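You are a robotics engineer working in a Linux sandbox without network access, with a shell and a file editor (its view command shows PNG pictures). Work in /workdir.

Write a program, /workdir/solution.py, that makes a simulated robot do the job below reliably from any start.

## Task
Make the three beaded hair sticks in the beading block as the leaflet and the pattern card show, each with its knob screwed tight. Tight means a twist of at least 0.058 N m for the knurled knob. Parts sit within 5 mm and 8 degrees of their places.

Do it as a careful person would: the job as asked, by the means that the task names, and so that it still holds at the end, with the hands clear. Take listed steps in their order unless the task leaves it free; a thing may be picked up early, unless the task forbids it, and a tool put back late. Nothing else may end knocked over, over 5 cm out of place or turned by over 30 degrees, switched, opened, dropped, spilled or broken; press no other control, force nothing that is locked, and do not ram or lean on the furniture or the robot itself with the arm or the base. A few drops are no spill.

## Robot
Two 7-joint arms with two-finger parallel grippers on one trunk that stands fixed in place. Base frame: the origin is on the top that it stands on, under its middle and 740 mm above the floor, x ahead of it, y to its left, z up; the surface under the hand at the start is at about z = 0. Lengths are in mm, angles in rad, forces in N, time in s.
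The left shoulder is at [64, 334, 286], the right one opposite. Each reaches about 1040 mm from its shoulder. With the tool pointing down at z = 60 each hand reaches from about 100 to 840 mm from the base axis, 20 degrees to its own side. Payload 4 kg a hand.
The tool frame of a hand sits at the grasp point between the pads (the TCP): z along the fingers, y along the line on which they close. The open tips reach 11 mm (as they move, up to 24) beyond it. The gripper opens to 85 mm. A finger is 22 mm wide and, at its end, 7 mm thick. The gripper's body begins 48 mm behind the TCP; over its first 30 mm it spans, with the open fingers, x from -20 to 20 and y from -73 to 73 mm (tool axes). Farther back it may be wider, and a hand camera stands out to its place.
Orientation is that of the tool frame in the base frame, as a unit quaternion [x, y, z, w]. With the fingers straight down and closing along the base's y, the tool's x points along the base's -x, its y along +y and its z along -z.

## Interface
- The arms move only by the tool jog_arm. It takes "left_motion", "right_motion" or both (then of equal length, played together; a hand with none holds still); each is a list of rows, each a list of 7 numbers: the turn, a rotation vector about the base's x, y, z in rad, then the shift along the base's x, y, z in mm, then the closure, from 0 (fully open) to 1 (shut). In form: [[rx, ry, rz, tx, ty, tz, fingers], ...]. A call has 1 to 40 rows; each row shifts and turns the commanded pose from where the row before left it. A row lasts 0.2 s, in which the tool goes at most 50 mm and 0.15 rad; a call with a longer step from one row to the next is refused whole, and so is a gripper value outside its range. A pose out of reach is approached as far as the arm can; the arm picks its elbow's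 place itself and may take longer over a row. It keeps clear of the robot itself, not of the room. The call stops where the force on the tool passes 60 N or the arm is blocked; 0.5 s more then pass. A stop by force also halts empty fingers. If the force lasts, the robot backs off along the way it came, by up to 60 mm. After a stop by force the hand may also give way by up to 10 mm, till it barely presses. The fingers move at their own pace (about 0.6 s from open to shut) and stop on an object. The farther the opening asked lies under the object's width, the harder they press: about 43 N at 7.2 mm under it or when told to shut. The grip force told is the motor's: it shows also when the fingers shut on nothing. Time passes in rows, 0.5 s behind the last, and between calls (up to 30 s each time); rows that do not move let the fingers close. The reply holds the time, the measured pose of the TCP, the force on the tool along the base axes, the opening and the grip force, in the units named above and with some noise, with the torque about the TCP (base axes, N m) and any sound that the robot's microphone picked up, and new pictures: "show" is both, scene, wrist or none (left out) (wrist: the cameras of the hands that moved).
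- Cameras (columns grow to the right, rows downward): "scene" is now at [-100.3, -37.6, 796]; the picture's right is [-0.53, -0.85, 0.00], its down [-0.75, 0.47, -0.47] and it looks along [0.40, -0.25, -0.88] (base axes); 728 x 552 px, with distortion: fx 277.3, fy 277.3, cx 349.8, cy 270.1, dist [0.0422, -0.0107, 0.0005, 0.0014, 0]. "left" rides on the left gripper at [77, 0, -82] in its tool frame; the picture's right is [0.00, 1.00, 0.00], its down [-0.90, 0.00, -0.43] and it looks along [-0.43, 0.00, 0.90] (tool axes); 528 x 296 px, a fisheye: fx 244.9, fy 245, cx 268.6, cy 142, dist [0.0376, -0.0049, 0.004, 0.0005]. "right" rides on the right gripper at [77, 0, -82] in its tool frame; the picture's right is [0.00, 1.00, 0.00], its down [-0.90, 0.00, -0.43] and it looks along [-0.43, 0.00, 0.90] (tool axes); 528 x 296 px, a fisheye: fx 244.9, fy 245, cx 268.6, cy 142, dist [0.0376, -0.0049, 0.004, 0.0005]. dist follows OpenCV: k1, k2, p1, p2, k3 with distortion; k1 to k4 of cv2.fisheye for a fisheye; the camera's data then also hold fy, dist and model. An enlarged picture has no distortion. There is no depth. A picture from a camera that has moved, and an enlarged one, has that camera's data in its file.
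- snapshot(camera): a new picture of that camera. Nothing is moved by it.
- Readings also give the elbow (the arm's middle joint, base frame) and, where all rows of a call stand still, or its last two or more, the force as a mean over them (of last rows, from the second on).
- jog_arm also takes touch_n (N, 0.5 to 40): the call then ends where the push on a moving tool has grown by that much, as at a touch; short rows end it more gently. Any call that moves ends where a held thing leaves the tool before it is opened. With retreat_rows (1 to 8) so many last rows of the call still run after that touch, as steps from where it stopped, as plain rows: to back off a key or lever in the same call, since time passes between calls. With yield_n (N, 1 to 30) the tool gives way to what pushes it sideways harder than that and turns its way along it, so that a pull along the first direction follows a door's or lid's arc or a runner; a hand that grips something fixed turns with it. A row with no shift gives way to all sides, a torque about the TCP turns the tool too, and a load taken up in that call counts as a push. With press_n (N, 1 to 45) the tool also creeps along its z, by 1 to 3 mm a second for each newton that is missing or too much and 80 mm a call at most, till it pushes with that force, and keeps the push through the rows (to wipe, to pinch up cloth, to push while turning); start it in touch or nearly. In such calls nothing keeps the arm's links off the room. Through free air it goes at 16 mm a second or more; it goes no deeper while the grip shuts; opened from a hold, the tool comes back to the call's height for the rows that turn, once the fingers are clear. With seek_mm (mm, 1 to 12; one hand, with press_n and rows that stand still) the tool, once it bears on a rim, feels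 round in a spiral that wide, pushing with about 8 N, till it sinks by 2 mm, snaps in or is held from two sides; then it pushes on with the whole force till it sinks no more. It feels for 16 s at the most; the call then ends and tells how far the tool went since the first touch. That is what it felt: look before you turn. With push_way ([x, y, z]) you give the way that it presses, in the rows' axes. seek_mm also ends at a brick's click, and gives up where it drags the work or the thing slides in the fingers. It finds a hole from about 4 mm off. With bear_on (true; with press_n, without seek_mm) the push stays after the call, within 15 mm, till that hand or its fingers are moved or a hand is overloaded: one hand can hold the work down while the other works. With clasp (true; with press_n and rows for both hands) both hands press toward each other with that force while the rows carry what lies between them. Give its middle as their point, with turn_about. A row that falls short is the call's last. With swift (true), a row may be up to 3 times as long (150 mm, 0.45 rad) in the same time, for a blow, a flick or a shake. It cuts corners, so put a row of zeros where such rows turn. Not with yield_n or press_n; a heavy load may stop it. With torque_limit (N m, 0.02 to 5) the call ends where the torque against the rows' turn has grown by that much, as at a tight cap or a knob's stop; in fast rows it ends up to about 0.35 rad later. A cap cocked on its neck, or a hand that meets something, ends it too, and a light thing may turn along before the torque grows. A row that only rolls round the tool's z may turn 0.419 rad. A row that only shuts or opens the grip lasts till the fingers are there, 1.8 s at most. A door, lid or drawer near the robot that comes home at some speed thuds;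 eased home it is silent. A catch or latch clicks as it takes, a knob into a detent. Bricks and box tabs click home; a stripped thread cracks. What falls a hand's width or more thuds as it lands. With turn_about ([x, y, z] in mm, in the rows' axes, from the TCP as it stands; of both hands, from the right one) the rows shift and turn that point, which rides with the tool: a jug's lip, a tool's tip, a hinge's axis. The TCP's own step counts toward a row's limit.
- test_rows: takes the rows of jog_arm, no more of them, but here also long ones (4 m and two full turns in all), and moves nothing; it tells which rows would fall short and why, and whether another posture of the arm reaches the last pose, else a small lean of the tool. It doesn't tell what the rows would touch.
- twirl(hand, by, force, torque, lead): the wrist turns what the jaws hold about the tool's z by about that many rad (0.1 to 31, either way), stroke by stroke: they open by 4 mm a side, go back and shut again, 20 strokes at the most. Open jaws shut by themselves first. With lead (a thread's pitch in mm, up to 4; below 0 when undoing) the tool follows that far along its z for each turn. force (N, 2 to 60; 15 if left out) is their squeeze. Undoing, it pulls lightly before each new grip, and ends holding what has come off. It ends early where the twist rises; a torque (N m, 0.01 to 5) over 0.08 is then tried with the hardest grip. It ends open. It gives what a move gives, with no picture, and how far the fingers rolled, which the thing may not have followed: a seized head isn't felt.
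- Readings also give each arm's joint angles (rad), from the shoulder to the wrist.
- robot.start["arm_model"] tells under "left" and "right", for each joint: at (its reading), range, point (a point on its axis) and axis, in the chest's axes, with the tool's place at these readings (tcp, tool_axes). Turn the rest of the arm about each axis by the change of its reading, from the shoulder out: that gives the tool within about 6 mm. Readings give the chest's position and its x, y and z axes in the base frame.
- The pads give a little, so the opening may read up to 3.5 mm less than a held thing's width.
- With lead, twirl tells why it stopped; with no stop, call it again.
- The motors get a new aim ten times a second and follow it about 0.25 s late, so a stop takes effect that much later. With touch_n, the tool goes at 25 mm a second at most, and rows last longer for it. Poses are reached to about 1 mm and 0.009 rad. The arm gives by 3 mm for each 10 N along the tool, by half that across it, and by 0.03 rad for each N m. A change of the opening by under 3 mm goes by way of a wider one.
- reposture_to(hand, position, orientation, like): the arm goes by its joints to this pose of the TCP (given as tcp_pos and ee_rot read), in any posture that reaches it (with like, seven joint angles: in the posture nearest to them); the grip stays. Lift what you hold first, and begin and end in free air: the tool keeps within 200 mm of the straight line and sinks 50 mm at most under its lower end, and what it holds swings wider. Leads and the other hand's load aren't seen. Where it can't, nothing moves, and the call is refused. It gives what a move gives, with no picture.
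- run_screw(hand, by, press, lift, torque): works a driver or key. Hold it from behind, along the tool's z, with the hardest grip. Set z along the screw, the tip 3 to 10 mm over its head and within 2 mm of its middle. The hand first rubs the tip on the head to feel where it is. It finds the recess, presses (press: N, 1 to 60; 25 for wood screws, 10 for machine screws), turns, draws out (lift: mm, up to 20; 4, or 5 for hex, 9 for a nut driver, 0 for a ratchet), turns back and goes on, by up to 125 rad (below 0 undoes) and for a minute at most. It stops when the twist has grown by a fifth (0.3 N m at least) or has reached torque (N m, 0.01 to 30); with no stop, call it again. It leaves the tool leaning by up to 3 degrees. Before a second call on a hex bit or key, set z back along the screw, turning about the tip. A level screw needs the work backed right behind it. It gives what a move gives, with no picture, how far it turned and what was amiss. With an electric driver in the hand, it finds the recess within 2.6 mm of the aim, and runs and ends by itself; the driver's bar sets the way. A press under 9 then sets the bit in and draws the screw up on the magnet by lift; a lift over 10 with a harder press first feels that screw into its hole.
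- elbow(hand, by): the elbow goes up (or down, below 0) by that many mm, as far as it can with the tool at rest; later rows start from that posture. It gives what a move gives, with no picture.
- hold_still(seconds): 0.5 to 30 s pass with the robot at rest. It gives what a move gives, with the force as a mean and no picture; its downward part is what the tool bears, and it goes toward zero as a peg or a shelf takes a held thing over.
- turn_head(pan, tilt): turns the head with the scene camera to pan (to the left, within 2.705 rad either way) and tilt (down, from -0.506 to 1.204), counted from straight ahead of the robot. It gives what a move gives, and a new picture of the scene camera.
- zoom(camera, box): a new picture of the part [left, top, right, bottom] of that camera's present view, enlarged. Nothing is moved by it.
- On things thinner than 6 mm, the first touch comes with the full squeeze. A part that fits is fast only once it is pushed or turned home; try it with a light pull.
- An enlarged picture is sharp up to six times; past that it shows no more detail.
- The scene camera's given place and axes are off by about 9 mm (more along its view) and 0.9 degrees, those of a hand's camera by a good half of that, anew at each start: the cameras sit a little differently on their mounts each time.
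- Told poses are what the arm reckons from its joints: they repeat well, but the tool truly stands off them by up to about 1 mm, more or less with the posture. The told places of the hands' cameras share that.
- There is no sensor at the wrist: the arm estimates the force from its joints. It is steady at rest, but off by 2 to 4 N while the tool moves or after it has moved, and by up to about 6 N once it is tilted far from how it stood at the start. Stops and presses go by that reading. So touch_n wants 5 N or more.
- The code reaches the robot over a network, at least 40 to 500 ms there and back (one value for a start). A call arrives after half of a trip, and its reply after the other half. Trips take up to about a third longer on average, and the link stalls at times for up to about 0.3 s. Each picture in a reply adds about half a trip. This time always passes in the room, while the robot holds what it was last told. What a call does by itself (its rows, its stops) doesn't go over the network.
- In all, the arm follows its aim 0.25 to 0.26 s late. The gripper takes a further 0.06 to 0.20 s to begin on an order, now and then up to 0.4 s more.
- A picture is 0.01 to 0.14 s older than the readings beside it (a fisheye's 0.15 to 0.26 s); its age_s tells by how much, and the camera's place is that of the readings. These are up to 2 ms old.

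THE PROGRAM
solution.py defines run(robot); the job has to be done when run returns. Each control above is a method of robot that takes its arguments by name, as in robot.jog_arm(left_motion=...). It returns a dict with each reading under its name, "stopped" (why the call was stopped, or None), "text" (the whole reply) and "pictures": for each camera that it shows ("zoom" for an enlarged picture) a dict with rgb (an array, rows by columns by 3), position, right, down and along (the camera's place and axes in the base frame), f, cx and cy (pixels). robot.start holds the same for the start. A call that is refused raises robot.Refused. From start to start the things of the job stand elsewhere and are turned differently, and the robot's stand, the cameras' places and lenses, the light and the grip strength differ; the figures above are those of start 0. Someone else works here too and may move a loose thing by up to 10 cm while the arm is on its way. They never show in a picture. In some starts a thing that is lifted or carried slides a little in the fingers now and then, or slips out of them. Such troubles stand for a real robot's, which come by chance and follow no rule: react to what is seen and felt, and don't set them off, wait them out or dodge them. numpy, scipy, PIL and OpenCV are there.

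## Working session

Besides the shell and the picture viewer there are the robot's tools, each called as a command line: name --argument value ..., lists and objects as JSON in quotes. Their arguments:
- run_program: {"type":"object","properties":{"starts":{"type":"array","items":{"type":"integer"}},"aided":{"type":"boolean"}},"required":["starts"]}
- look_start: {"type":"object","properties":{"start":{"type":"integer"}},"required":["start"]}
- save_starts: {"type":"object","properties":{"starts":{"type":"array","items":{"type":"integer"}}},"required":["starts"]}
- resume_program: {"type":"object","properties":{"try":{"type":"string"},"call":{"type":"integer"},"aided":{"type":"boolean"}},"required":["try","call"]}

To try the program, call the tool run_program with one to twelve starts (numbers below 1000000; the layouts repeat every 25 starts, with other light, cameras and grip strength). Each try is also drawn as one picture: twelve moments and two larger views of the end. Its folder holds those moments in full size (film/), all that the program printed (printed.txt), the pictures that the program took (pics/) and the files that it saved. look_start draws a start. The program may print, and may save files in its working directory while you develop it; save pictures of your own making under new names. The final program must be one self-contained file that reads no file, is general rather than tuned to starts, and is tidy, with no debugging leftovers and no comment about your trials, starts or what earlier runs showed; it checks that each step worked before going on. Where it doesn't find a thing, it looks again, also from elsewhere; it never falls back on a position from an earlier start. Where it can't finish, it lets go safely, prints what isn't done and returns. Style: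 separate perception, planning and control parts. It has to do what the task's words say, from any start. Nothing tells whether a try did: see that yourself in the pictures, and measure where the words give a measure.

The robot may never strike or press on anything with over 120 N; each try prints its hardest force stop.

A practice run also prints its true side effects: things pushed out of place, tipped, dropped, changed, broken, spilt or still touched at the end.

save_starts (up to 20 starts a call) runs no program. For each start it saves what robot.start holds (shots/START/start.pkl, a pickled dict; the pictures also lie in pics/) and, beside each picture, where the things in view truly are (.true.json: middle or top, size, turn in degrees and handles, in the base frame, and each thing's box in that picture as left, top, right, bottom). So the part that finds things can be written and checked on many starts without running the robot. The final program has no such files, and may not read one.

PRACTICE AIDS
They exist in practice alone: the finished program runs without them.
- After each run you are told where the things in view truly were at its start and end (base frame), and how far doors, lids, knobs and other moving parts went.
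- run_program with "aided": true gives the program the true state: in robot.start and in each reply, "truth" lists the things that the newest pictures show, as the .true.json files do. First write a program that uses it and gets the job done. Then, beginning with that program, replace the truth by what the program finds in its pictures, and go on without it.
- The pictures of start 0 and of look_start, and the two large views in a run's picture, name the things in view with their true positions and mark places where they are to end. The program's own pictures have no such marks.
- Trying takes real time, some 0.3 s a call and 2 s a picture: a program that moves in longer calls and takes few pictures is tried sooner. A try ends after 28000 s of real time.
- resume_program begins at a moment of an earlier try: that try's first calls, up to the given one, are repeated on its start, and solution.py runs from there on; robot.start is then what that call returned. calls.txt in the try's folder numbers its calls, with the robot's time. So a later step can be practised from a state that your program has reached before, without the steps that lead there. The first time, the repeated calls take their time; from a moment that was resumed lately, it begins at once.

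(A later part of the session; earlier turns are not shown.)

```bash
cd /workdir; awk 'length>120 {print FILENAME": "FNR": "length}' dev/src/*.py; cat dev/src/00_head.py dev/src/30_control.py
```

```text
dev/src/21_moves.py: 225: 121
dev/src/21_moves.py: 236: 121
dev/src/21_moves.py: 262: 123
dev/src/30_control.py: 251: 121
dev/src/40_survey.py: 65: 123
dev/src/43_run.py: 36: 121
"""Make three beaded hair sticks in the beading block.

The left hand stands the sticks in the block and holds each one while its knob is screwed
on; the right hand threads the beads and turns the knobs.  Lengths are in mm, angles in
rad and places in the robot's base frame.  A pose is a 4 x 4 matrix.
"""
import functools
import heapq
import itertools
import math
from dataclasses import dataclass, field

import cv2
import numpy as np
from scipy.optimize import least_squares, minimize
from scipy.spatial.transform import Rotation


class Trouble(Exception):
    """A step did not work."""


# ======================================================================================
# Geometry
# ======================================================================================

UP = np.array([0.0, 0.0, 1.0])
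deg = math.radians
norm = np.linalg.norm
inverse = np.linalg.inv


def unit(vectors):
    return vectors / np.maximum(norm(vectors, axis=-1, keepdims=True), 1e-9)


def wrap(angle, period=2 * math.pi):
    return (angle + period / 2) % period - period / 2


def heading(angle):
    return np.array([math.cos(angle), math.sin(angle), 0.0])


def azimuth(vector):
    return math.atan2(vector[1], vector[0])


def at_height(point, z):
    return np.array([point[0], point[1], z])


def apart(a, b):
    """Distance of two points as seen from above."""
    return math.hypot(a[0] - b[0], a[1] - b[1])


def frame(place, x=(1.0, 0.0, 0.0), z=UP):
    """The pose at `place` with the given z axis, and its x axis nearest to `x`."""
    z = unit(np.asarray(z, float))
    y = unit(np.cross(z, x))
    result = np.eye(4)
    result[:3] = np.column_stack([np.cross(y, z), y, z, place])
    return result


def moved(pose, shift=(0.0, 0.0, 0.0), turn=(0.0, 0.0, 0.0)):
    """`pose`, shifted and turned about its own origin; both are given in the outer axes."""
    result = pose.copy()
    result[:3, :3] = Rotation.from_rotvec(turn).as_matrix() @ pose[:3, :3]
    result[:3, 3] += shift
    return result


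def step_between(start, end):
    """The shift and the turn that take one pose to another."""
    turn = Rotation.from_matrix(end[:3, :3] @ start[:3, :3].T).as_rotvec()
    return end[:3, 3] - start[:3, 3], turn


def carry(pose, points):
    """Points of a pose's own frame in the outer frame."""
    return np.asarray(points, float) @ pose[:3, :3].T + pose[:3, 3]


def tool_pose(place, facing, lean=0.0):
    """Fingers down, camera towards the azimuth `facing`; `lean` swings the fingers that way."""
    side = heading(facing)
    return frame(place, side * math.cos(lean) + UP * math.sin(lean),
                 side * math.sin(lean) - UP * math.cos(lean))


def between(start, end, shift_step, turn_step):
    """Even steps on the straight way from one pose to another, without the first."""
    shift, turn = step_between(start, end)
    count = max(1, math.ceil(norm(shift) / shift_step), math.ceil(norm(turn) / turn_step))
    return [moved(start, shift * k / count, turn * k / count) for k in range(1, count + 1)]


def backed(pose, distance):
    """A tool pose drawn back along its fingers."""
    return moved(pose, -distance * pose[:3, 2])


def tilt_of(pose):
    return math.acos(min(1.0, max(-1.0, pose[2, 2])))


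class Box:
    """A box about a pose, grown all round by `pad`.  With thin sides it is a rod."""

    def __init__(self, pose, half, pad=0.0):
        self.pose, self.half, self.pad = pose, np.asarray(half, float), pad
        extent = np.abs(pose[:3, :3]) @ self.half + pad
        self.low, self.high = pose[:3, 3] - extent, pose[:3, 3] + extent

    @classmethod
    def spanning(cls, pose, low, high, pad=0.0):
        low, high = np.asarray(low, float), np.asarray(high, float)
        return cls(pose @ frame((low + high) / 2), np.abs(high - low) / 2, pad)

    @classmethod
    def rod(cls, start, end, radius):
        axis = np.subtract(end, start)
        across = np.eye(3)[np.argmin(np.abs(axis))]
        return cls(frame(np.add(start, end) / 2, across, axis), (0, 0, norm(axis) / 2), radius)

    def distance(self, points):
        out = np.abs((points - self.pose[:3, 3]) @ self.pose[:3, :3]) - self.half
        return norm(np.maximum(out, 0), axis=-1) + np.minimum(out.max(axis=-1), 0) - self.pad

    def balls(self, spacing):
        """Rows of x, y, z and radius that fill the box."""
        ticks = [np.linspace(-h, h, math.ceil(2 * h / spacing) + 1) for h in self.half]
        centres = carry(self.pose, list(itertools.product(*ticks)))
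        return np.column_stack([centres, np.full(len(centres), self.pad)])


# ======================================================================================
# The kit
# ======================================================================================

class Shape:
    """A turned or faceted body about its z axis, kept as short pieces of its edges.

    `profile` lists (radius, height) from the bottom up.  Each piece has a middle, a span
    and the normals of the two faces that meet in it; a smooth piece shows only where it
    is on the outline.
    """
    ROUND = 24

    def __init__(self, profile, sides=ROUND, bore=0.0):
        self.sides, self.height = sides, profile[-1][1] - profile[0][1]
        self.radius = max(radius for radius, _ in profile)
        self.is_round = sides == self.ROUND
        self.width = 2 * self.radius * (1 if self.is_round else math.cos(math.pi / sides))
        self.pitch = 2 * math.pi / sides
        self.has_top = not bore
        rings = [self._ring(radius, z, sides) for radius, z in profile]
        bands = [unit(np.cross(np.roll(low, -1, 0) - low, high - low))
                 for low, high in zip(rings, rings[1:])]
        faces = [np.tile(-UP, (sides, 1)), *bands, np.tile(UP, (sides, 1))]
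        edges = [(ring, np.roll(ring, -1, 0), below, above, False)
                 for ring, below, above in zip(rings, faces, faces[1:])]
        edges += [(low, high, np.roll(band, 1, 0), band, self.is_round)
                  for low, high, band in zip(rings, rings[1:], bands)]
        for way in (-1, 1) if bore else ():
            rim = self._ring(bore / 2, way * self.height / 2, self.ROUND)
            face = np.tile(way * UP, (self.ROUND, 1))
            edges.append((rim, np.roll(rim, -1, 0), face, face, False))
        pieces = []
        for start, end, one, other, smooth in edges:
            count = math.ceil(norm(end[0] - start[0]) / 2)
            span = (end - start) / count
            smooth = smooth | (np.sum(one * other, axis=1) > 0.9) & (one is not other)
            pieces += [(start + (k + 0.5) * span, span, one, other, smooth) for k in range(count)]
        self.middles, self.spans, self.one, self.other, self.smooth = (
            np.concatenate(column) for column in zip(*pieces))

    @staticmethod
    def _ring(radius, z, sides):
        angles = (np.arange(sides) + 0.5) * 2 * math.pi / sides
        return np.column_stack([radius * np.cos(angles), radius * np.sin(angles), np.full(sides, z)])

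    def edges(self, pose, eye):
        """Middles, spans and weights of the pieces that show from `eye`.

        The inner edges of a face that is seen edge-on fall on the outline, and so count for little.
        """
        sight = unit((eye - pose[:3, 3]) @ pose[:3, :3] - self.middles)
        one, other = (np.einsum("ij,ij->i", sight, normals) for normals in (self.one, self.other))
        outline = (one > 0) != (other > 0)
        shown = outline | ((one > 0) & ~self.smooth)
        weights = np.where(outline, 1.0, 0.8 * np.minimum(np.minimum(one, other) / 0.15, 1))
        return carry(pose, self.middles[shown]), self.spans[shown] @ pose[:3, :3].T, weights[shown]


def chamfered(radius, height, chamfer):
    half = height / 2
    return [(radius - chamfer, -half), (radius, chamfer - half),
            (radius, half - chamfer), (radius - chamfer, half)]


CUBE = Shape([(9.9, -7), (9.9, 7)], sides=4, bore=5.4)
HEXAGON = Shape([(9, -6), (9, 6)], sides=6, bore=5.4)
BARREL = Shape(chamfered(7.5, 14, 2), bore=5.4)
DISC = Shape(chamfered(9.55, 9, 1.2), bore=5.0)
KNOB = Shape([(7, -7.5), (7, -1.5), (6.7, 2), (6, 4.2), (4.8, 6), (3.1, 7.5)])
KIT = {"red": DISC, "white": DISC, "pink": BARREL, "purple": BARREL, "blue": CUBE,
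       "teal": CUBE, "green": HEXAGON, "yellow": HEXAGON, "brass": KNOB}
BEADS_PER_STICK = 4

# A stick, measured along its axis from the middle of its collar.
POINT, COLLAR, TIP = -106.0, 6.0, 62.0
SHAFT_WIDTH = 7.4
PIN_END = [(1.95, TIP - 1), (1.05, TIP)]
STICK = Shape([(1.2, POINT - 0.5), (SHAFT_WIDTH / 2, POINT + 15.5), (SHAFT_WIDTH / 2, -4.5), (5.9, -4.5),
               (5.9, COLLAR), (1.95, COLLAR), *PIN_END])
THREAD_PITCH, THREAD_RUN = 0.7, 4.2
TIGHT = 0.058

BLOCK_SIZE = np.array([220.0, 44.0, 50.0])
HOLE_SPACING, HOLE_WIDTH, HOLE_DEPTH = 75.0, 8.0, 45.0
HOLES = np.array([(k * HOLE_SPACING, 0, BLOCK_SIZE[2]) for k in (-1, 0, 1)])
CRADLE_HEIGHT = 20.0
MAT_SIZE, MAT_HEIGHT, PEG_SPACING = np.array([250.0, 150.0]), 8.0, 50.0
BOARD_WIDTHS, BOARD_LENGTH = (420, 260), 312


# ======================================================================================
# Control
# ======================================================================================

class Blocked(Trouble):
    """The robot will not go a planned way."""


class Hand:
    """One arm with its gripper and its camera."""
    WIDEST, EMPTY = 85.0, 5.0

    def __init__(self, robot, side):
        self.robot, self.side = robot, side
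        self.arm = Arm(robot.start, side)
        self.closure = 0.0
        self.load = None
        self.strain = np.zeros(3)
        self._read(robot.start)
        self.aim = self.pose
        self.seat = np.eye(4)
        self.lens = robot.start["pictures"][side]
        self.mounts = [inverse(self.pose) @ Camera(self.lens, self.seat).told]

    def _read(self, reply):
        self.pose = np.eye(4)
        self.pose[:3, :3] = Rotation.from_quat(reply[f"{self.side}_ee_rot"]).as_matrix()
        self.pose[:3, 3] = reply[f"{self.side}_tcp_pos"]
        self.joints = np.array(reply[f"{self.side}_joint angles"])
        self.opening = reply[f"{self.side}_opening"]
        self.force, self.squeeze = np.array(reply[f"{self.side}_ft_force"]), reply[f"{self.side}_grasp_force"]
        self.settled = False
        return reply["stopped"]

    def solids(self):
        """The arm as it stands, for the other one to keep clear of."""
        solids = [*self.arm.column(), *self.arm.links(self.joints), *hand_boxes(self.pose, self.opening)]
        if self.load is not None:
            solids.append(Box(self.pose @ self.load.pose, self.load.half, self.load.pad))
        return solids

    # ---- Moving ----

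    def rows_to(self, goals, step, turn=0.14):
        poses = [self.aim]
        for goal in goals:
            poses += between(poses[-1], goal, step, turn)
        return [[*turn, *shift, self.closure] for shift, turn in map(step_between, poses, poses[1:])]

    def jog(self, rows, **options):
        """Play rows, and give the reason if they were stopped."""
        rows = np.array(rows, float)
        stopped = self._read(self.robot.jog_arm(**{f"{self.side}_motion": rows.tolist()}, **options))
        self.closure, passed = rows[-1, 6], [self.aim]
        for row in rows:
            passed.append(moved(passed[-1], row[3:6], row[:3]))
        self.aim = passed[-1]
        shift, turn = step_between(self.aim, self.pose)
        if stopped or norm(shift) > 2.5 or norm(turn) > 0.03:
            self.aim = self.pose
        return stopped

    def glide(self, *goals, step=45.0):
        """Straight through free air."""
        rows = self.rows_to(goals, step)
        for first in range(0, len(rows), 40):
            if stopped := self.jog(rows[first:first + 40]):
                raise Trouble(f"the {self.side} hand was stopped: {stopped}")
        if norm(self.pose[:3, 3] - goals[-1][:3, 3]) > 5:
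            raise Blocked(f"the {self.side} hand fell short")

    def line_up(self, goal):
        """Straight to a pose, and once more by what is still missing."""
        self.glide(goal, goal, goal, step=12)
        missing = goal[:3, 3] - self.pose[:3, 3]
        if norm(missing[:2]) > 0.45:
            self.glide(moved(self.aim, 0.7 * at_height(missing, 0)))

    def feel_to(self, goal, step, force):
        """Straight on until the tool touches something; give how much of the way is left."""
        start = self.aim
        way = goal[:3, 3] - start[:3, 3]
        stopped = self.jog(self.rows_to([goal], max(step, norm(way) / 39)), touch_n=force)
        left = (goal[:3, 3] - self.pose[:3, 3]) @ unit(way)
        if stopped and "row's line" in stopped:
            self.aim = moved(goal, -left * unit(way))
        self.check_load()
        return left

    def bear(self, force):
        """Press what is held to the side, in small steps, until it resists with that much more force."""
        aim, way, still = self.aim, self.aim[:3, 1], [0, 0, 0, 0, 0, 0, self.closure]
        self.wait()
        before = self.force
        while (before - self.force) @ way < force and norm(self.strain) < 20:
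            self.strain = self.strain + 1.5 * way
            if self.jog([[0, 0, 0, *(1.5 * way), self.closure], still, still]):
                self.strain = np.zeros(3)
                raise Trouble(f"the {self.side} hand was stopped")
        self.aim = aim

    def ease(self):
        """Take back all that `bear` has pressed."""
        aim, back, self.strain = self.aim, -self.strain, np.zeros(3)
        if back.any() and not self.jog([[0, 0, 0, *(back / 6), self.closure]] * 6):
            self.aim = aim

    def can_go(self, way):
        rows = np.array(self.rows_to(way, 1000, 3)).tolist()
        return "short" not in self.robot.test_rows(**{f"{self.side}_motion": rows})["text"]

    def swing(self, joints, goal=None, splits=3):
        """By the joints to a posture.  With a load the robot may refuse a long swing, and take it in halves."""
        goal = self.arm.place(joints)[2][0] if goal is None else goal
        try:
            stopped = self._read(self.robot.reposture_to(
                hand=self.side, position=goal[:3, 3].tolist(), like=joints.tolist(),
                orientation=Rotation.from_matrix(goal[:3, :3]).as_quat().tolist()))
        except self.robot.Refused as refusal:
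            if self.load is None or not splits:
                raise Blocked(f"the {self.side} arm finds no way: {refusal}") from refusal
            self.swing((self.joints + joints) / 2, splits=splits - 1)
            self.swing(joints, goal, splits - 1)
            return
        self.aim = self.pose if stopped else goal
        if stopped:
            raise Trouble(f"the {self.side} hand was stopped: {stopped}")

    # ---- Gripping ----

    def closure_for(self, opening):
        return 1 - min(opening, self.WIDEST) / self.WIDEST

    def open_to(self, opening):
        if abs(self.closure_for(opening) - self.closure) * self.WIDEST > 0.5:
            self.jog([[0, 0, 0, 0, 0, 0, self.closure_for(opening)]])
        self.load = None

    def grip(self, least, most):
        """Shut the fingers, and tell whether they stopped on something of that width."""
        self.jog([[0, 0, 0, 0, 0, 0, 1]])
        return least - 3.5 < self.opening < most + 1.5

    def check_load(self):
        if self.load is not None and self.opening < self.EMPTY:
            self.load = None
            raise Trouble(f"something slipped out of the {self.side} hand")

    def has_lost_load(self):
        """After a step has gone wrong: give the fingers time to close, and tell whether they are empty."""
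        if self.load is not None:
            self.wait()
            self.load = self.load if self.opening > self.EMPTY else None
        return self.load is None

    def twirl(self, **arguments):
        """Turn what is between the fingers stroke by stroke, and give the reason if that ended early."""
        stopped = self._read(self.robot.twirl(hand=self.side, **arguments))
        self.aim, self.closure = self.pose, self.closure_for(self.opening)
        return stopped

    def wait(self):
        self._read(self.robot.hold_still(seconds=0.5))
        self.settled = True

    # ---- Looking ----

    def _picture(self, control, name, **arguments):
        if not self.settled:
            self.wait()
        return View(control(camera=self.side, **arguments)["pictures"][name], self.seat)

    def look(self):
        view = self._picture(self.robot.snapshot, self.side)
        self.mounts.append(inverse(self.pose) @ view.told)
        return view

    def enlarge(self, centre, side):
        size = np.array(self.lens["rgb"].shape[1::-1])
        side = int(np.clip(side, size[0] / 6, size[1]))
        corner = np.clip(np.subtract(centre, side / 2), 0, size - side).astype(int)
        return self._picture(self.robot.zoom, "zoom", box=[*corner.tolist(), *(corner + side).tolist()])

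    def close_up(self, points, margin):
        """An enlarged view of the points, with a margin in mm around them.

        Its place is reckoned from the tool's, so that what it shows is true relative to the fingers.
        """
        points, mount = np.atleast_2d(points), np.mean(self.mounts, axis=0)
        camera = Camera(self.lens, self.seat, self.pose @ mount)
        pixels, spare = camera.project(points), margin * np.array([[camera.scale(point)] for point in points])
        low, high = (pixels - spare).min(0), (pixels + spare).max(0)
        view = self.enlarge((low + high) / 2, max(high - low))
        view.told = moved(view.told, (self.pose - view.told @ inverse(mount))[:3, 3])
        return view

    def scan(self):
        """The wide view, and its upper middle enlarged in two halves."""
        height, width = self.lens["rgb"].shape[:2]
        return [self.look(), *(self.enlarge((width * part, 0), 0.64 * height) for part in (0.34, 0.66))]


class Station:
    """The robot at its bench: it takes either hand along planned ways, clear of all that is known."""

    def __init__(self, robot):
        self.robot = robot
        self.left, self.right = Hand(robot, "left"), Hand(robot, "right")
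        self.bench = None
        self.shunned = []
        # What can end a step early; the last two come of pictures that make no sense.
        self.faults = (Trouble, robot.Refused, ValueError, cv2.error)

    def planner(self, hand, but=None):
        """A planner for which all is in the way but one thing."""
        bench, other = self.bench, self.left if hand is self.right else self.right
        behind = carry(inverse(bench.block), self.left.arm.shoulder)[1] + 120
        walls = [Box.spanning(bench.block, (-1500, behind, 0), (1500, 1500, 2000)),
                 Box.spanning(bench.block, (bench.SPAN[0][1] + 10, -1500, 0), (1500, 1500, 2000))]
        solids = [*bench.obstacles(but), *HEAD_STAND, *walls, *hand.arm.column(), *other.solids()]
        floors, is_part = [bench.table()], isinstance(but, Part)
        (floors if is_part and but.is_on_block else solids).append(bench.block_box())
        if bench.mat:
            is_beside = is_part and bench.mat.inside(but.place) < -but.shape.radius - 1
            (solids if is_beside else floors).append(bench.mat.box)
        return Planner(hand.arm, hand.joints, solids, floors)

    def shun(self, plan):
        """Keep from trying the like of a plan that has just failed."""
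        self.shunned.append(plan.way[-1])

    def is_shunned(self, plan):
        steps = (step_between(pose, plan.way[-1]) for pose in self.shunned)
        return any(norm(shift) < 25 and norm(turn) < 0.3 for shift, turn in steps)

    def reach(self, hand, plans, stage=0, but=None):
        """Take a hand to that stage of the first plan which the robot accepts, and give the plan."""
        for plan in itertools.islice(itertools.filterfalse(self.is_shunned, plans), 8):
            try:
                self._enter(hand, plan, stage, but)
                return plan
            except Blocked:
                hand.check_load()
        raise Blocked(f"the {hand.side} hand has no way to where it is needed")

    def _enter(self, hand, plan, stage, but):
        opening = hand.opening if hand.load else max(hand.opening, plan.opening)
        first = stage
        if not self.planner(hand, but).is_straight_on(hand.aim, plan.way[stage], plan.joints[stage], opening, hand.load):
            route = self.planner(hand).route(plan.joints[0], hand.opening, hand.load)
            if route is None:
                raise Blocked("no route")
            for joints in route[:-1]:
                hand.swing(joints)
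            hand.swing(route[-1], plan.way[0])
            first = 1
        if plan.way[first:] and not hand.can_go(plan.way[first:]):
            raise Blocked("out of reach")
        if hand.load is None:
            hand.open_to(plan.opening)
        if first <= stage:
            hand.glide(*plan.way[first:stage + 1])
        hand.check_load()

    def go_to(self, hand, *stations, opening=Hand.WIDEST):
        """Take a hand to one of some stations, each given as for Bench.pose; tell whether it got there."""
        poses = [self.bench.pose(*station) for station in stations]
        if any(np.allclose(pose, hand.aim, atol=0.01) for pose in poses):
            return True
        try:
            self.reach(hand, plans_to(self.planner(hand), poses, opening))
        except Blocked:
            return False
        return True

    def back_out(self, hand):
        """Draw a hand from a tight place, back along its fingers and upwards; tell whether that gave it more room."""
        gap = functools.partial(self.planner(hand).hand_gap, opening=hand.opening, load=hand.load)
        present, ways = gap(hand.aim), []
        for back, rise in itertools.product((35, 70), (0, 60, 130)):
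            clear = backed(hand.aim, back)
            way = between(hand.aim, clear, 12, 1) + between(clear, moved(clear, rise * UP), 20, 1)
            if gap(way) > present - 3 and gap(way[-1]) > present + 5:
                ways.append(way)
        if ways:
            hand.glide(*max(ways, key=lambda way: gap(way[-1])))
        return bool(ways)
```

```bash
cd /workdir; cat dev/src/40_survey.py dev/src/41_job.py dev/src/43_run.py
```

```text
# ======================================================================================
# The job
# ======================================================================================

class Survey:
    """Looks the bench over.  Its stations are tool poses about the block: x, y, z, facing, lean."""
    BOARD_STATIONS = [(370, -90, 340, -90, -20), (190, -90, 340, -90, -20), (10, -90, 340, -90, -20)]
    TABLE_STATIONS = [(20, -150, 330, -90), (370, -150, 330, -90), (370, 20, 330, 90), (20, 20, 330, 90)]
    STICK_STATION = (-130, 10, 330, 0)
    HOLE_STATIONS = {"right": [(10, 0, 200, 90), (0, 0, 130, 90), (20, 0, 150, 0), (10, -10, 130, -80),
                               (20, -30, 200, -80)],
                     "left": [(-60, 10, 190, -55), (-60, 10, 170, 0, 20), (-40, 0, 130, 0, 45), (-30, 10, 150, 55, 10)]}
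    SHIFTS = [(0, 0, 0), (60, -30, 20), (-50, -50, 40)]
    REST = {"left": [(-380, 290, 430, 0), (-450, 250, 450, 0)],
            "right": [(90, -150, 200, -90, -35), (120, -150, 240, -90, -30)]}

    def __init__(self, station):
        self.station = station
        self.left, self.right = station.left, station.right
        self.shifts = itertools.cycle(self.SHIFTS)

    @property
    def bench(self):
        return self.station.bench

    def visit(self, hand, stations, shift=(0, 0, 0)):
        """Go to each station that can be reached, and pause there."""
        for station in stations:
            if self.station.go_to(hand, (*np.add(station[:3], shift), *station[3:])):
                yield station

    def rest(self, hand):
        while not self.station.go_to(hand, *self.REST[hand.side], opening=60):
            if not self.station.back_out(hand):
                raise Trouble(f"the {hand.side} hand cannot get out of the way")

    def run(self):
        """Find everything, and read the pattern."""
        self.station.bench = bench = Bench(self.find_block())
        for hand in (self.left, self.right):
            hand.glide(moved(hand.aim, np.clip(380 - hand.aim[2, 3], 0, 80) * UP))
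        self.rest(self.left)
        board_views = self.find_boards()
        views = self.scan_table()
        wide_views = [view for view in board_views + views if view.fisheye]
        bench.block = self.calibrate(self.right, wide_views, doubt=20)
        if len(boards := find_boards(board_views)) == 2:
            bench.boards = boards
        holes = carry(bench.block, HOLES if numbered_forwards(wide_views, bench.block) else HOLES[::-1])
        bench.stacks = [Stack(at_height(hole, BLOCK_SIZE[2]), wanted)
                        for hole, wanted in zip(holes, self.read_card(board_views))]
        self.rest(self.right)
        stick_views = [self.left.look() for _ in self.visit(self.left, [self.STICK_STATION])]
        self.calibrate(self.left, stick_views, doubt=0.7)
        self.note_sticks(stick_views + views)
        bench.cradle = [stick.cradle() for stick in bench.sticks]
        self.note_parts(views)

    def find_block(self):
        robot, ahead = self.station.robot, (400, -100)
        pictures = itertools.chain(
            robot.start["pictures"].values(),
            (robot.turn_head(pan=pan, tilt=tilt)["pictures"]["scene"] for tilt in (1.1, 0.8) for pan in (-0.8, -0.2, 0.4)))
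        for picture in pictures:
            if (block := find_block(View(picture, np.eye(4)), ahead, 650)) is not None:
                return block
        raise Trouble("the beading block is not to be seen")

    def find_boards(self):
        views = []
        for shift in self.SHIFTS:
            views += [self.right.look() for _ in self.visit(self.right, self.BOARD_STATIONS[::-1], shift)]
            self.bench.boards = find_boards(views)
            if len(self.bench.boards) == 2:
                return views
        raise Trouble("the leaflet and the pattern card are not both to be seen")

    def read_card(self, views):
        for shift in [*self.SHIFTS, None]:
            if pattern := find_pattern(views, self.bench.boards):
                return pattern
            if shift:
                views = [view for _ in self.visit(self.right, self.BOARD_STATIONS, shift) for view in self.right.scan()]
        raise Trouble("the pattern card cannot be read")

    def calibrate(self, hand, far_views, doubt):
        """Find how the hand's camera sits, from the block's holes; give the block's frame."""
        bench, views = self.bench, []
        if doubt > 1 and (block := find_block(far_views[-1], bench.block[:3, 3], 170)) is not None:
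            bench.block = block
        for shift in self.SHIFTS:
            views += [hand.look() for _ in self.visit(hand, self.HOLE_STATIONS[hand.side], np.multiply(shift, 0.4))]
            if (block := calibrate(far_views + views, bench.block, doubt)) is not None:
                return block
        raise Trouble(f"the {hand.side} camera does not make out the block's holes")

    def note_sticks(self, views):
        bench, views = self.bench, [view for view in views if view.fisheye]
        solids = [board.box() for board in bench.boards] + [box for stack in bench.stacks for box in stack.solids()]
        bench.sticks = []
        for view in views:
            if len(bench.sticks) < bench.empty_holes:
                bench.sticks += [stick for stick in spot_sticks(view, views, bench.area(2), solids)
                                 if not any(map(stick.is_near, bench.sticks))]

    def hiding_things(self):
        columns = self.left.arm.column() + self.right.arm.column()
        return [self.bench.block_box(), *self.bench.tall_things(), *HEAD_STAND, *columns]

    def note_parts(self, views):
        bench = self.bench
        bench.mat = bench.mat or find_mat([view for view in views if view.fisheye], bench.area(1.5))
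        parts = spot_parts(views, bench.area(1.5), self.hiding_things(), bench.mat)
        bench.parts = [part for part in parts if part.votes > 1 or part.is_sure]

    def note_parts_around(self, views, place, reach):
        area = grid(frame(at_height(place, 0)), (-reach, reach), (-reach, reach), 1.5)
        self.bench.note(part for part in spot_parts(views, area, self.hiding_things(), self.bench.mat)
                        if part.is_sure or part.votes > 1)

    def scan_table(self):
        """Views of the whole table, from other places each time."""
        shift = next(self.shifts)
        return [view for _ in self.visit(self.right, self.TABLE_STATIONS, shift) for view in self.right.scan()]

    def search_parts(self):
        """Look for all parts again; one that has fallen may also be on the block."""
        bench, views = self.bench, self.scan_table()
        self.note_parts(views)
        bench.note(part for part in spot_parts(views, bench.block_top(1.5), self.hiding_things(), None)
                   if part.votes > 1 and bench.block_box().distance(at_height(part.place, 20)) < 0)

    def search_sticks(self):
        self.rest(self.left)
        views = self.scan_table()
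        self.rest(self.right)
        near_views = [self.left.look() for _ in self.visit(self.left, [self.STICK_STATION], next(self.shifts))]
        self.note_sticks(near_views + views)
        self.note_parts(views)


def persist(station, step, tries):
    """Do a step, and again in other ways for as long as it runs into trouble."""
    station.shunned.clear()
    for attempt in range(1, tries + 1):
        try:
            return step()
        except station.faults as trouble:
            if attempt == tries:
                raise
            print(f"trying again: {trouble}")
            for hand in (station.left, station.right):
                hand.has_lost_load()
    return None


def pick_up(station, hand, plan, widths, load):
    """From the near stage of a plan: go in, grip, and come out again.  Gives the thing's pose in the tool."""
    hover, near, grip = plan.way
    try:
        short = hand.feel_to(grip, 5, 8)
        if short > 2.5:
            short = hand.feel_to(grip, 2, 6)
        if short > 2.5:
            station.shun(plan)
            raise Trouble("something is in the way of the fingers")
        if not hand.grip(*widths):
            hand.open_to(plan.opening)
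            raise Trouble("the fingers did not shut on what they went for")
        off = carry(inverse(hand.pose), grip[:3, 3]) * (1, 0, 1)
        hand.load = load
        return moved(plan.held, off)
    finally:
        hand.glide(near, hover, step=30)


class Sticks:
    """The left hand's work: it takes a stick by the collar and stands it in a hole.

    A stick that has fallen where this hand cannot take it is first laid ready by the right one.
    """

    def __init__(self, station, survey):
        self.station, self.survey = station, survey
        self.hand, self.helper = station.left, station.right
        self.held = None

    def stand(self, stack):
        station, hand = self.station, self.hand
        if hand.load is None:
            stick = self.choose() if self.helper.load is None else self.lay_ready(stack)
            try:
                self.take(hand, stick, self.cost_of_standing(stack, stick))
            except Blocked:
                stick.is_awkward = True
                if station.bench.in_cradle(stick):
                    raise
                self.survey.rest(hand)
                self.take(self.helper, stick, lambda held: 0)
                stick = self.lay_ready(stack)
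                self.take(hand, stick, self.cost_of_standing(stack, stick))
        self.insert(stack)

    def cost_of_standing(self, stack, stick=None):
        return functools.partial(standing_cost, self.station.planner(self.hand, stick), stack.hole)

    def choose(self):
        """The middle stick first, which makes room for the hand; then the one by the right arm."""
        bench = self.station.bench
        if len(bench.sticks) < bench.empty_holes or all(stick.is_awkward for stick in bench.sticks):
            self.survey.search_sticks()
        row = sorted((stick for stick in bench.sticks if not stick.is_awkward),
                     key=lambda stick: apart(stick.pose[:3, 3], self.helper.arm.shoulder))
        if not row:
            raise Trouble("no stick is to be seen")
        return row[1 if len(row) > 2 else 0]

    def take(self, hand, stick, sequel_cost):
        station, views = self.station, []

        def plans(rise=0.0):
            return stick_grasp_plans(station.planner(hand, stick), moved(stick.pose, rise * UP), sequel_cost)

        for stage, rise in enumerate((max(CRADLE_HEIGHT - stick.pose[2, 3], 0), 0)):
            station.reach(hand, plans(rise), stage, stick)
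            views.append(hand.close_up(carry(stick.pose, [(0, 0, POINT * (1 - 0.6 * stage)), (0, 0, TIP)]), 15))
            if (pose := measure_stick(stick, views)) is None:
                station.bench.sticks.remove(stick)
                raise Trouble("the stick is not where it was")
            stick.pose, stick.seen_from = pose, views[-1].eye
        plan = station.reach(hand, plans(), 1, stick)
        try:
            self.held = pick_up(station, hand, plan, (SHAFT_WIDTH, 2 * COLLAR), stick_box(plan.held))
        finally:
            if hand.load is not None:
                station.bench.sticks.remove(stick)

    def put_down(self, hand, suits=lambda pose: True):
        station = self.station
        plan = station.reach(hand, stick_laying_plans(station.planner(hand), station.bench, self.held, suits), 1)
        try:
            hand.feel_to(plan.way[2], 2, 6)
            hand.open_to(plan.opening)
            pose = hand.pose @ self.held
            station.bench.sticks.append(Stick(pose, pose[:3, 3] + 200 * UP))
        finally:
            hand.glide(plan.way[0], step=25)

    def lay_ready(self, stack):
        """Lay the stick that the right hand holds where the left can take it to a hole, and give it."""
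        taker, sequel_cost = self.station.planner(self.hand), self.cost_of_standing(stack)
        self.put_down(self.helper, lambda pose: any(stick_grasp_plans(taker, pose, sequel_cost)))
        self.survey.rest(self.helper)
        return self.station.bench.sticks[-1]

    def insert(self, stack):
        station, hand = self.station, self.hand
        self.survey.rest(self.helper)
        for nudge in [(0, 0, 0), (0, 0, 0), (3, 0, 0), (-3, 0, 0), (0, 3, 0), (0, -3, 0)]:
            station.reach(hand, standing_plans(station.planner(hand), stack.hole, self.held), 1)
            self.measure()
            plan = station.reach(hand, standing_plans(station.planner(hand), stack.hole + nudge, self.held), 1)
            _, above, seated, *away = plan.way
            stack.standing = self.goes_in(seated)
            if stack.standing or hand.has_lost_load():
                hand.open_to(plan.opening)
                hand.glide(*away, step=25)
                break
            hand.glide(above, step=20)
        stack.standing = stack.standing or hand.load is None and self.has_dropped_in(stack)
        if not stack.standing:
            raise Trouble("the stick is not in its hole")

    def goes_in(self, seated):
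        """Lower the stick, and tell whether it went down to the hole's bottom without leaving the fingers."""
        try:
            left = self.hand.feel_to(moved(seated, 10 * UP), 3.5, 10) + 10
            return left < HOLE_DEPTH - 15 and self.hand.feel_to(seated, 1.5, 10) < 7
        except Trouble:
            return False

    def has_dropped_in(self, stack):
        return measure_tip(self.helper.close_up(stack.tip, 20), stack.hole, stack.bare) is not None

    def measure(self):
        """Find how the stick sits in the fingers, from the hand's own camera and from the side."""
        hand = self.hand
        own = hand.look()
        ends = carry(hand.pose @ self.held, [(0, 0, POINT), (0, 0, TIP)])
        fit = measure_held_stick(self.held, hand.pose, [own, self.helper.close_up(ends, 25)])
        if fit.quality > 0.25:
            self.held, hand.load = fit.pose, stick_box(fit.pose)


class Picker:
    """A hand's work on the table: it takes a bead or a knob, stands it on a free spot, or pushes it."""

    def __init__(self, station, survey, hand):
        self.station, self.survey, self.hand = station, survey, hand
        self.colour = self.held = None

    @property
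    def shape(self):
        return KIT[self.colour]

    def examine(self, part, plan, views):
        """Add a close view of a part, and bring its pose up to date."""
        bench, wanted = self.station.bench, part.colour
        views.append(self.hand.close_up(part.place, 25))
        found = measure_part(part, views, bench.mat)
        if found is None:
            bench.forget(part)
            self.hand.glide(plan.way[0])
            self.survey.note_parts_around([self.hand.look(), self.hand.close_up(part.place, 125)], part.place, 140)
            if any(apart(other.place, part.place) < 8 for other in bench.parts):
                self.station.shun(plan)
            raise Trouble(f"the {wanted} part is not where it was")
        part.colour, part.fit = found
        part.place = part.fit.place
        self.survey.note_parts_around(views[-1:], part.place, 60)
        if part.colour != wanted:
            raise Trouble(f"the part is {part.colour}, not {wanted}")

    def take(self, part):
        """Pick a part up, and tell whether it stood upright and is held square."""
        station, hand, views = self.station, self.hand, []
        plan = station.reach(hand, look_plans(station.planner(hand, part), part.place, 28.0), 0, part)
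        for _ in range(2):
            self.examine(part, plan, views)
            plan = station.reach(hand, grasp_plans(station.planner(hand, part), part.fit), 1, part)
        shape, centre = part.shape, plan.held[:3, 3]
        load = Box.rod(centre - UP, centre + UP, shape.radius)
        try:
            self.held = pick_up(station, hand, plan, (min(shape.width, plan.opening - 12), plan.opening - 7), load)
            self.colour = part.colour
        finally:
            if hand.load is not None:
                station.bench.forget(part)
        return is_upright(part.fit.pose) and plan.way[-1][2, 2] < -0.995 and is_square(shape, self.held)

    def put_down(self):
        station, hand = self.station, self.hand
        if hand.load is None:
            return
        planner = station.planner(hand)
        spots = free_spots(station.bench, planner, station.right.arm, hand.pose[:3, 3])
        lean = math.atan2(hand.pose[2, 0], -hand.pose[2, 2])
        plan = station.reach(hand, laying_plans(planner, spots, self.shape, self.held, lean, hand.opening + 12), 1)
        try:
            if hand.feel_to(plan.way[2], 2, 6) > 2.5:
                hand.feel_to(moved(plan.way[2], UP), 1, 8)
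            hand.open_to(plan.opening)
            station.bench.parts.append(Part(self.colour, carry(hand.pose, self.held[:3, 3]), votes=100))
        finally:
            hand.glide(plan.way[0], step=25)

    def push(self, part):
        """Push a part to where the fingers have more room round it."""
        station, hand = self.station, self.hand
        plan = station.reach(hand, pushing_plans(station.planner(hand, part), part), 1, part)
        hover, near, start, end = plan.way
        station.shun(plan)
        if hand.feel_to(start, 5, 8) < 2.5:
            pushed = max(PUSH - hand.feel_to(end, 3, 8), 0)
            part.place, part.fit = part.place + pushed * unit(step_between(start, end)[0]), None
            hand.glide(start, step=20)
        hand.glide(near, hover, step=30)


class Supply:
    """Gets a bead or a knob into the right hand so that it stands upright in the fingers.

    A part that lies, leans or can be taken only at a slant is first stood on a free spot;
    the left hand does that for one which the right hand cannot get at.  One that neither
    hand can grip is pushed out of its corner.
    """

    def __init__(self, station, survey):
        self.station, self.survey = station, survey
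        self.picker, self.helper = Picker(station, survey, station.right), Picker(station, survey, station.left)

    def fetch(self, colour):
        for _ in range(6):
            if self.go_for(colour):
                return
        raise Trouble(f"a {colour} part will not stand upright")

    def go_for(self, colour):
        """Work on a part by the first means for which there is room; tell whether it is now ready in the hand."""
        for means, picker in itertools.product((Picker.take, Picker.push), (self.picker, self.helper)):
            other = self.helper if picker is self.picker else self.picker
            other.put_down()
            self.survey.rest(other.hand)
            picker.put_down()
            part = self.choose(colour)
            try:
                return means(picker, part) and picker is self.picker
            except Blocked:
                pass
        self.station.bench.forget(part)
        raise Trouble(f"neither hand can get at the {colour} part")

    def choose(self, colour):
        bench = self.station.bench
        if not any(part.colour == colour and (part.votes > 1 or part.fit) for part in bench.parts):
            self.survey.search_parts()
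        same = [part for part in bench.parts if alike(part.colour, colour) and (part.colour == colour or not part.fit)]
        if not same:
            raise Trouble(f"no {colour} part is to be seen")
        return max(same, key=lambda part: (part.colour == colour, part.votes))


class Job:
    """The leaflet's steps in their order: the sticks, the beads layer by layer, then the knobs."""

    def __init__(self, robot):
        self.station = station = Station(robot)
        self.survey = Survey(station)
        self.sticks, self.supply = Sticks(station, self.survey), Supply(station, self.survey)
        self.threading = Threading(station, self.survey, self.supply)
        self.screwing = Screwing(station, self.survey, self.threading)

    @property
    def stacks(self):
        return self.station.bench.stacks if self.station.bench else []

    def build(self):
        station = self.station
        persist(station, self.survey.run, 2)
        for stack in sorted(self.stacks, key=lambda stack: -apart(stack.hole, station.left.arm.shoulder)):
            persist(station, functools.partial(self.sticks.stand, stack), 8)
        for _ in range(BEADS_PER_STICK):
            for stack in self.stacks:
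                persist(station, functools.partial(self.threading.add_bead, stack), 12)
        for stack in self.stacks:
            persist(station, functools.partial(self.screwing.add_knob, stack), 12)

    def clear_away(self):
        """Lay down what the hands still hold, and take them away from the work."""
        station = self.station
        has_sticks = all(stack.standing for stack in self.stacks)
        for picker in (self.supply.helper, self.supply.picker):
            hand = picker.hand
            try:
                if hand.load is not None:
                    persist(station, picker.put_down if has_sticks else functools.partial(self.sticks.put_down, hand), 2)
                if station.bench:
                    self.survey.rest(hand)
            except station.faults as trouble:
                print(f"the {hand.side} hand stays where it is: {trouble}")

    def report(self):
        if not self.stacks:
            print("not done: none of the sticks is begun")
        for number, stack in enumerate(self.stacks, 1):
            undone = stack.undone()
            print(f"stick {number} is not done: {', '.join(undone)}" if undone else f"stick {number} is done")


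def run(robot):
    job = Job(robot)
    try:
        job.build()
    except job.station.faults as trouble:
        print(f"giving up: {trouble}")
    job.clear_away()
    job.report()
```

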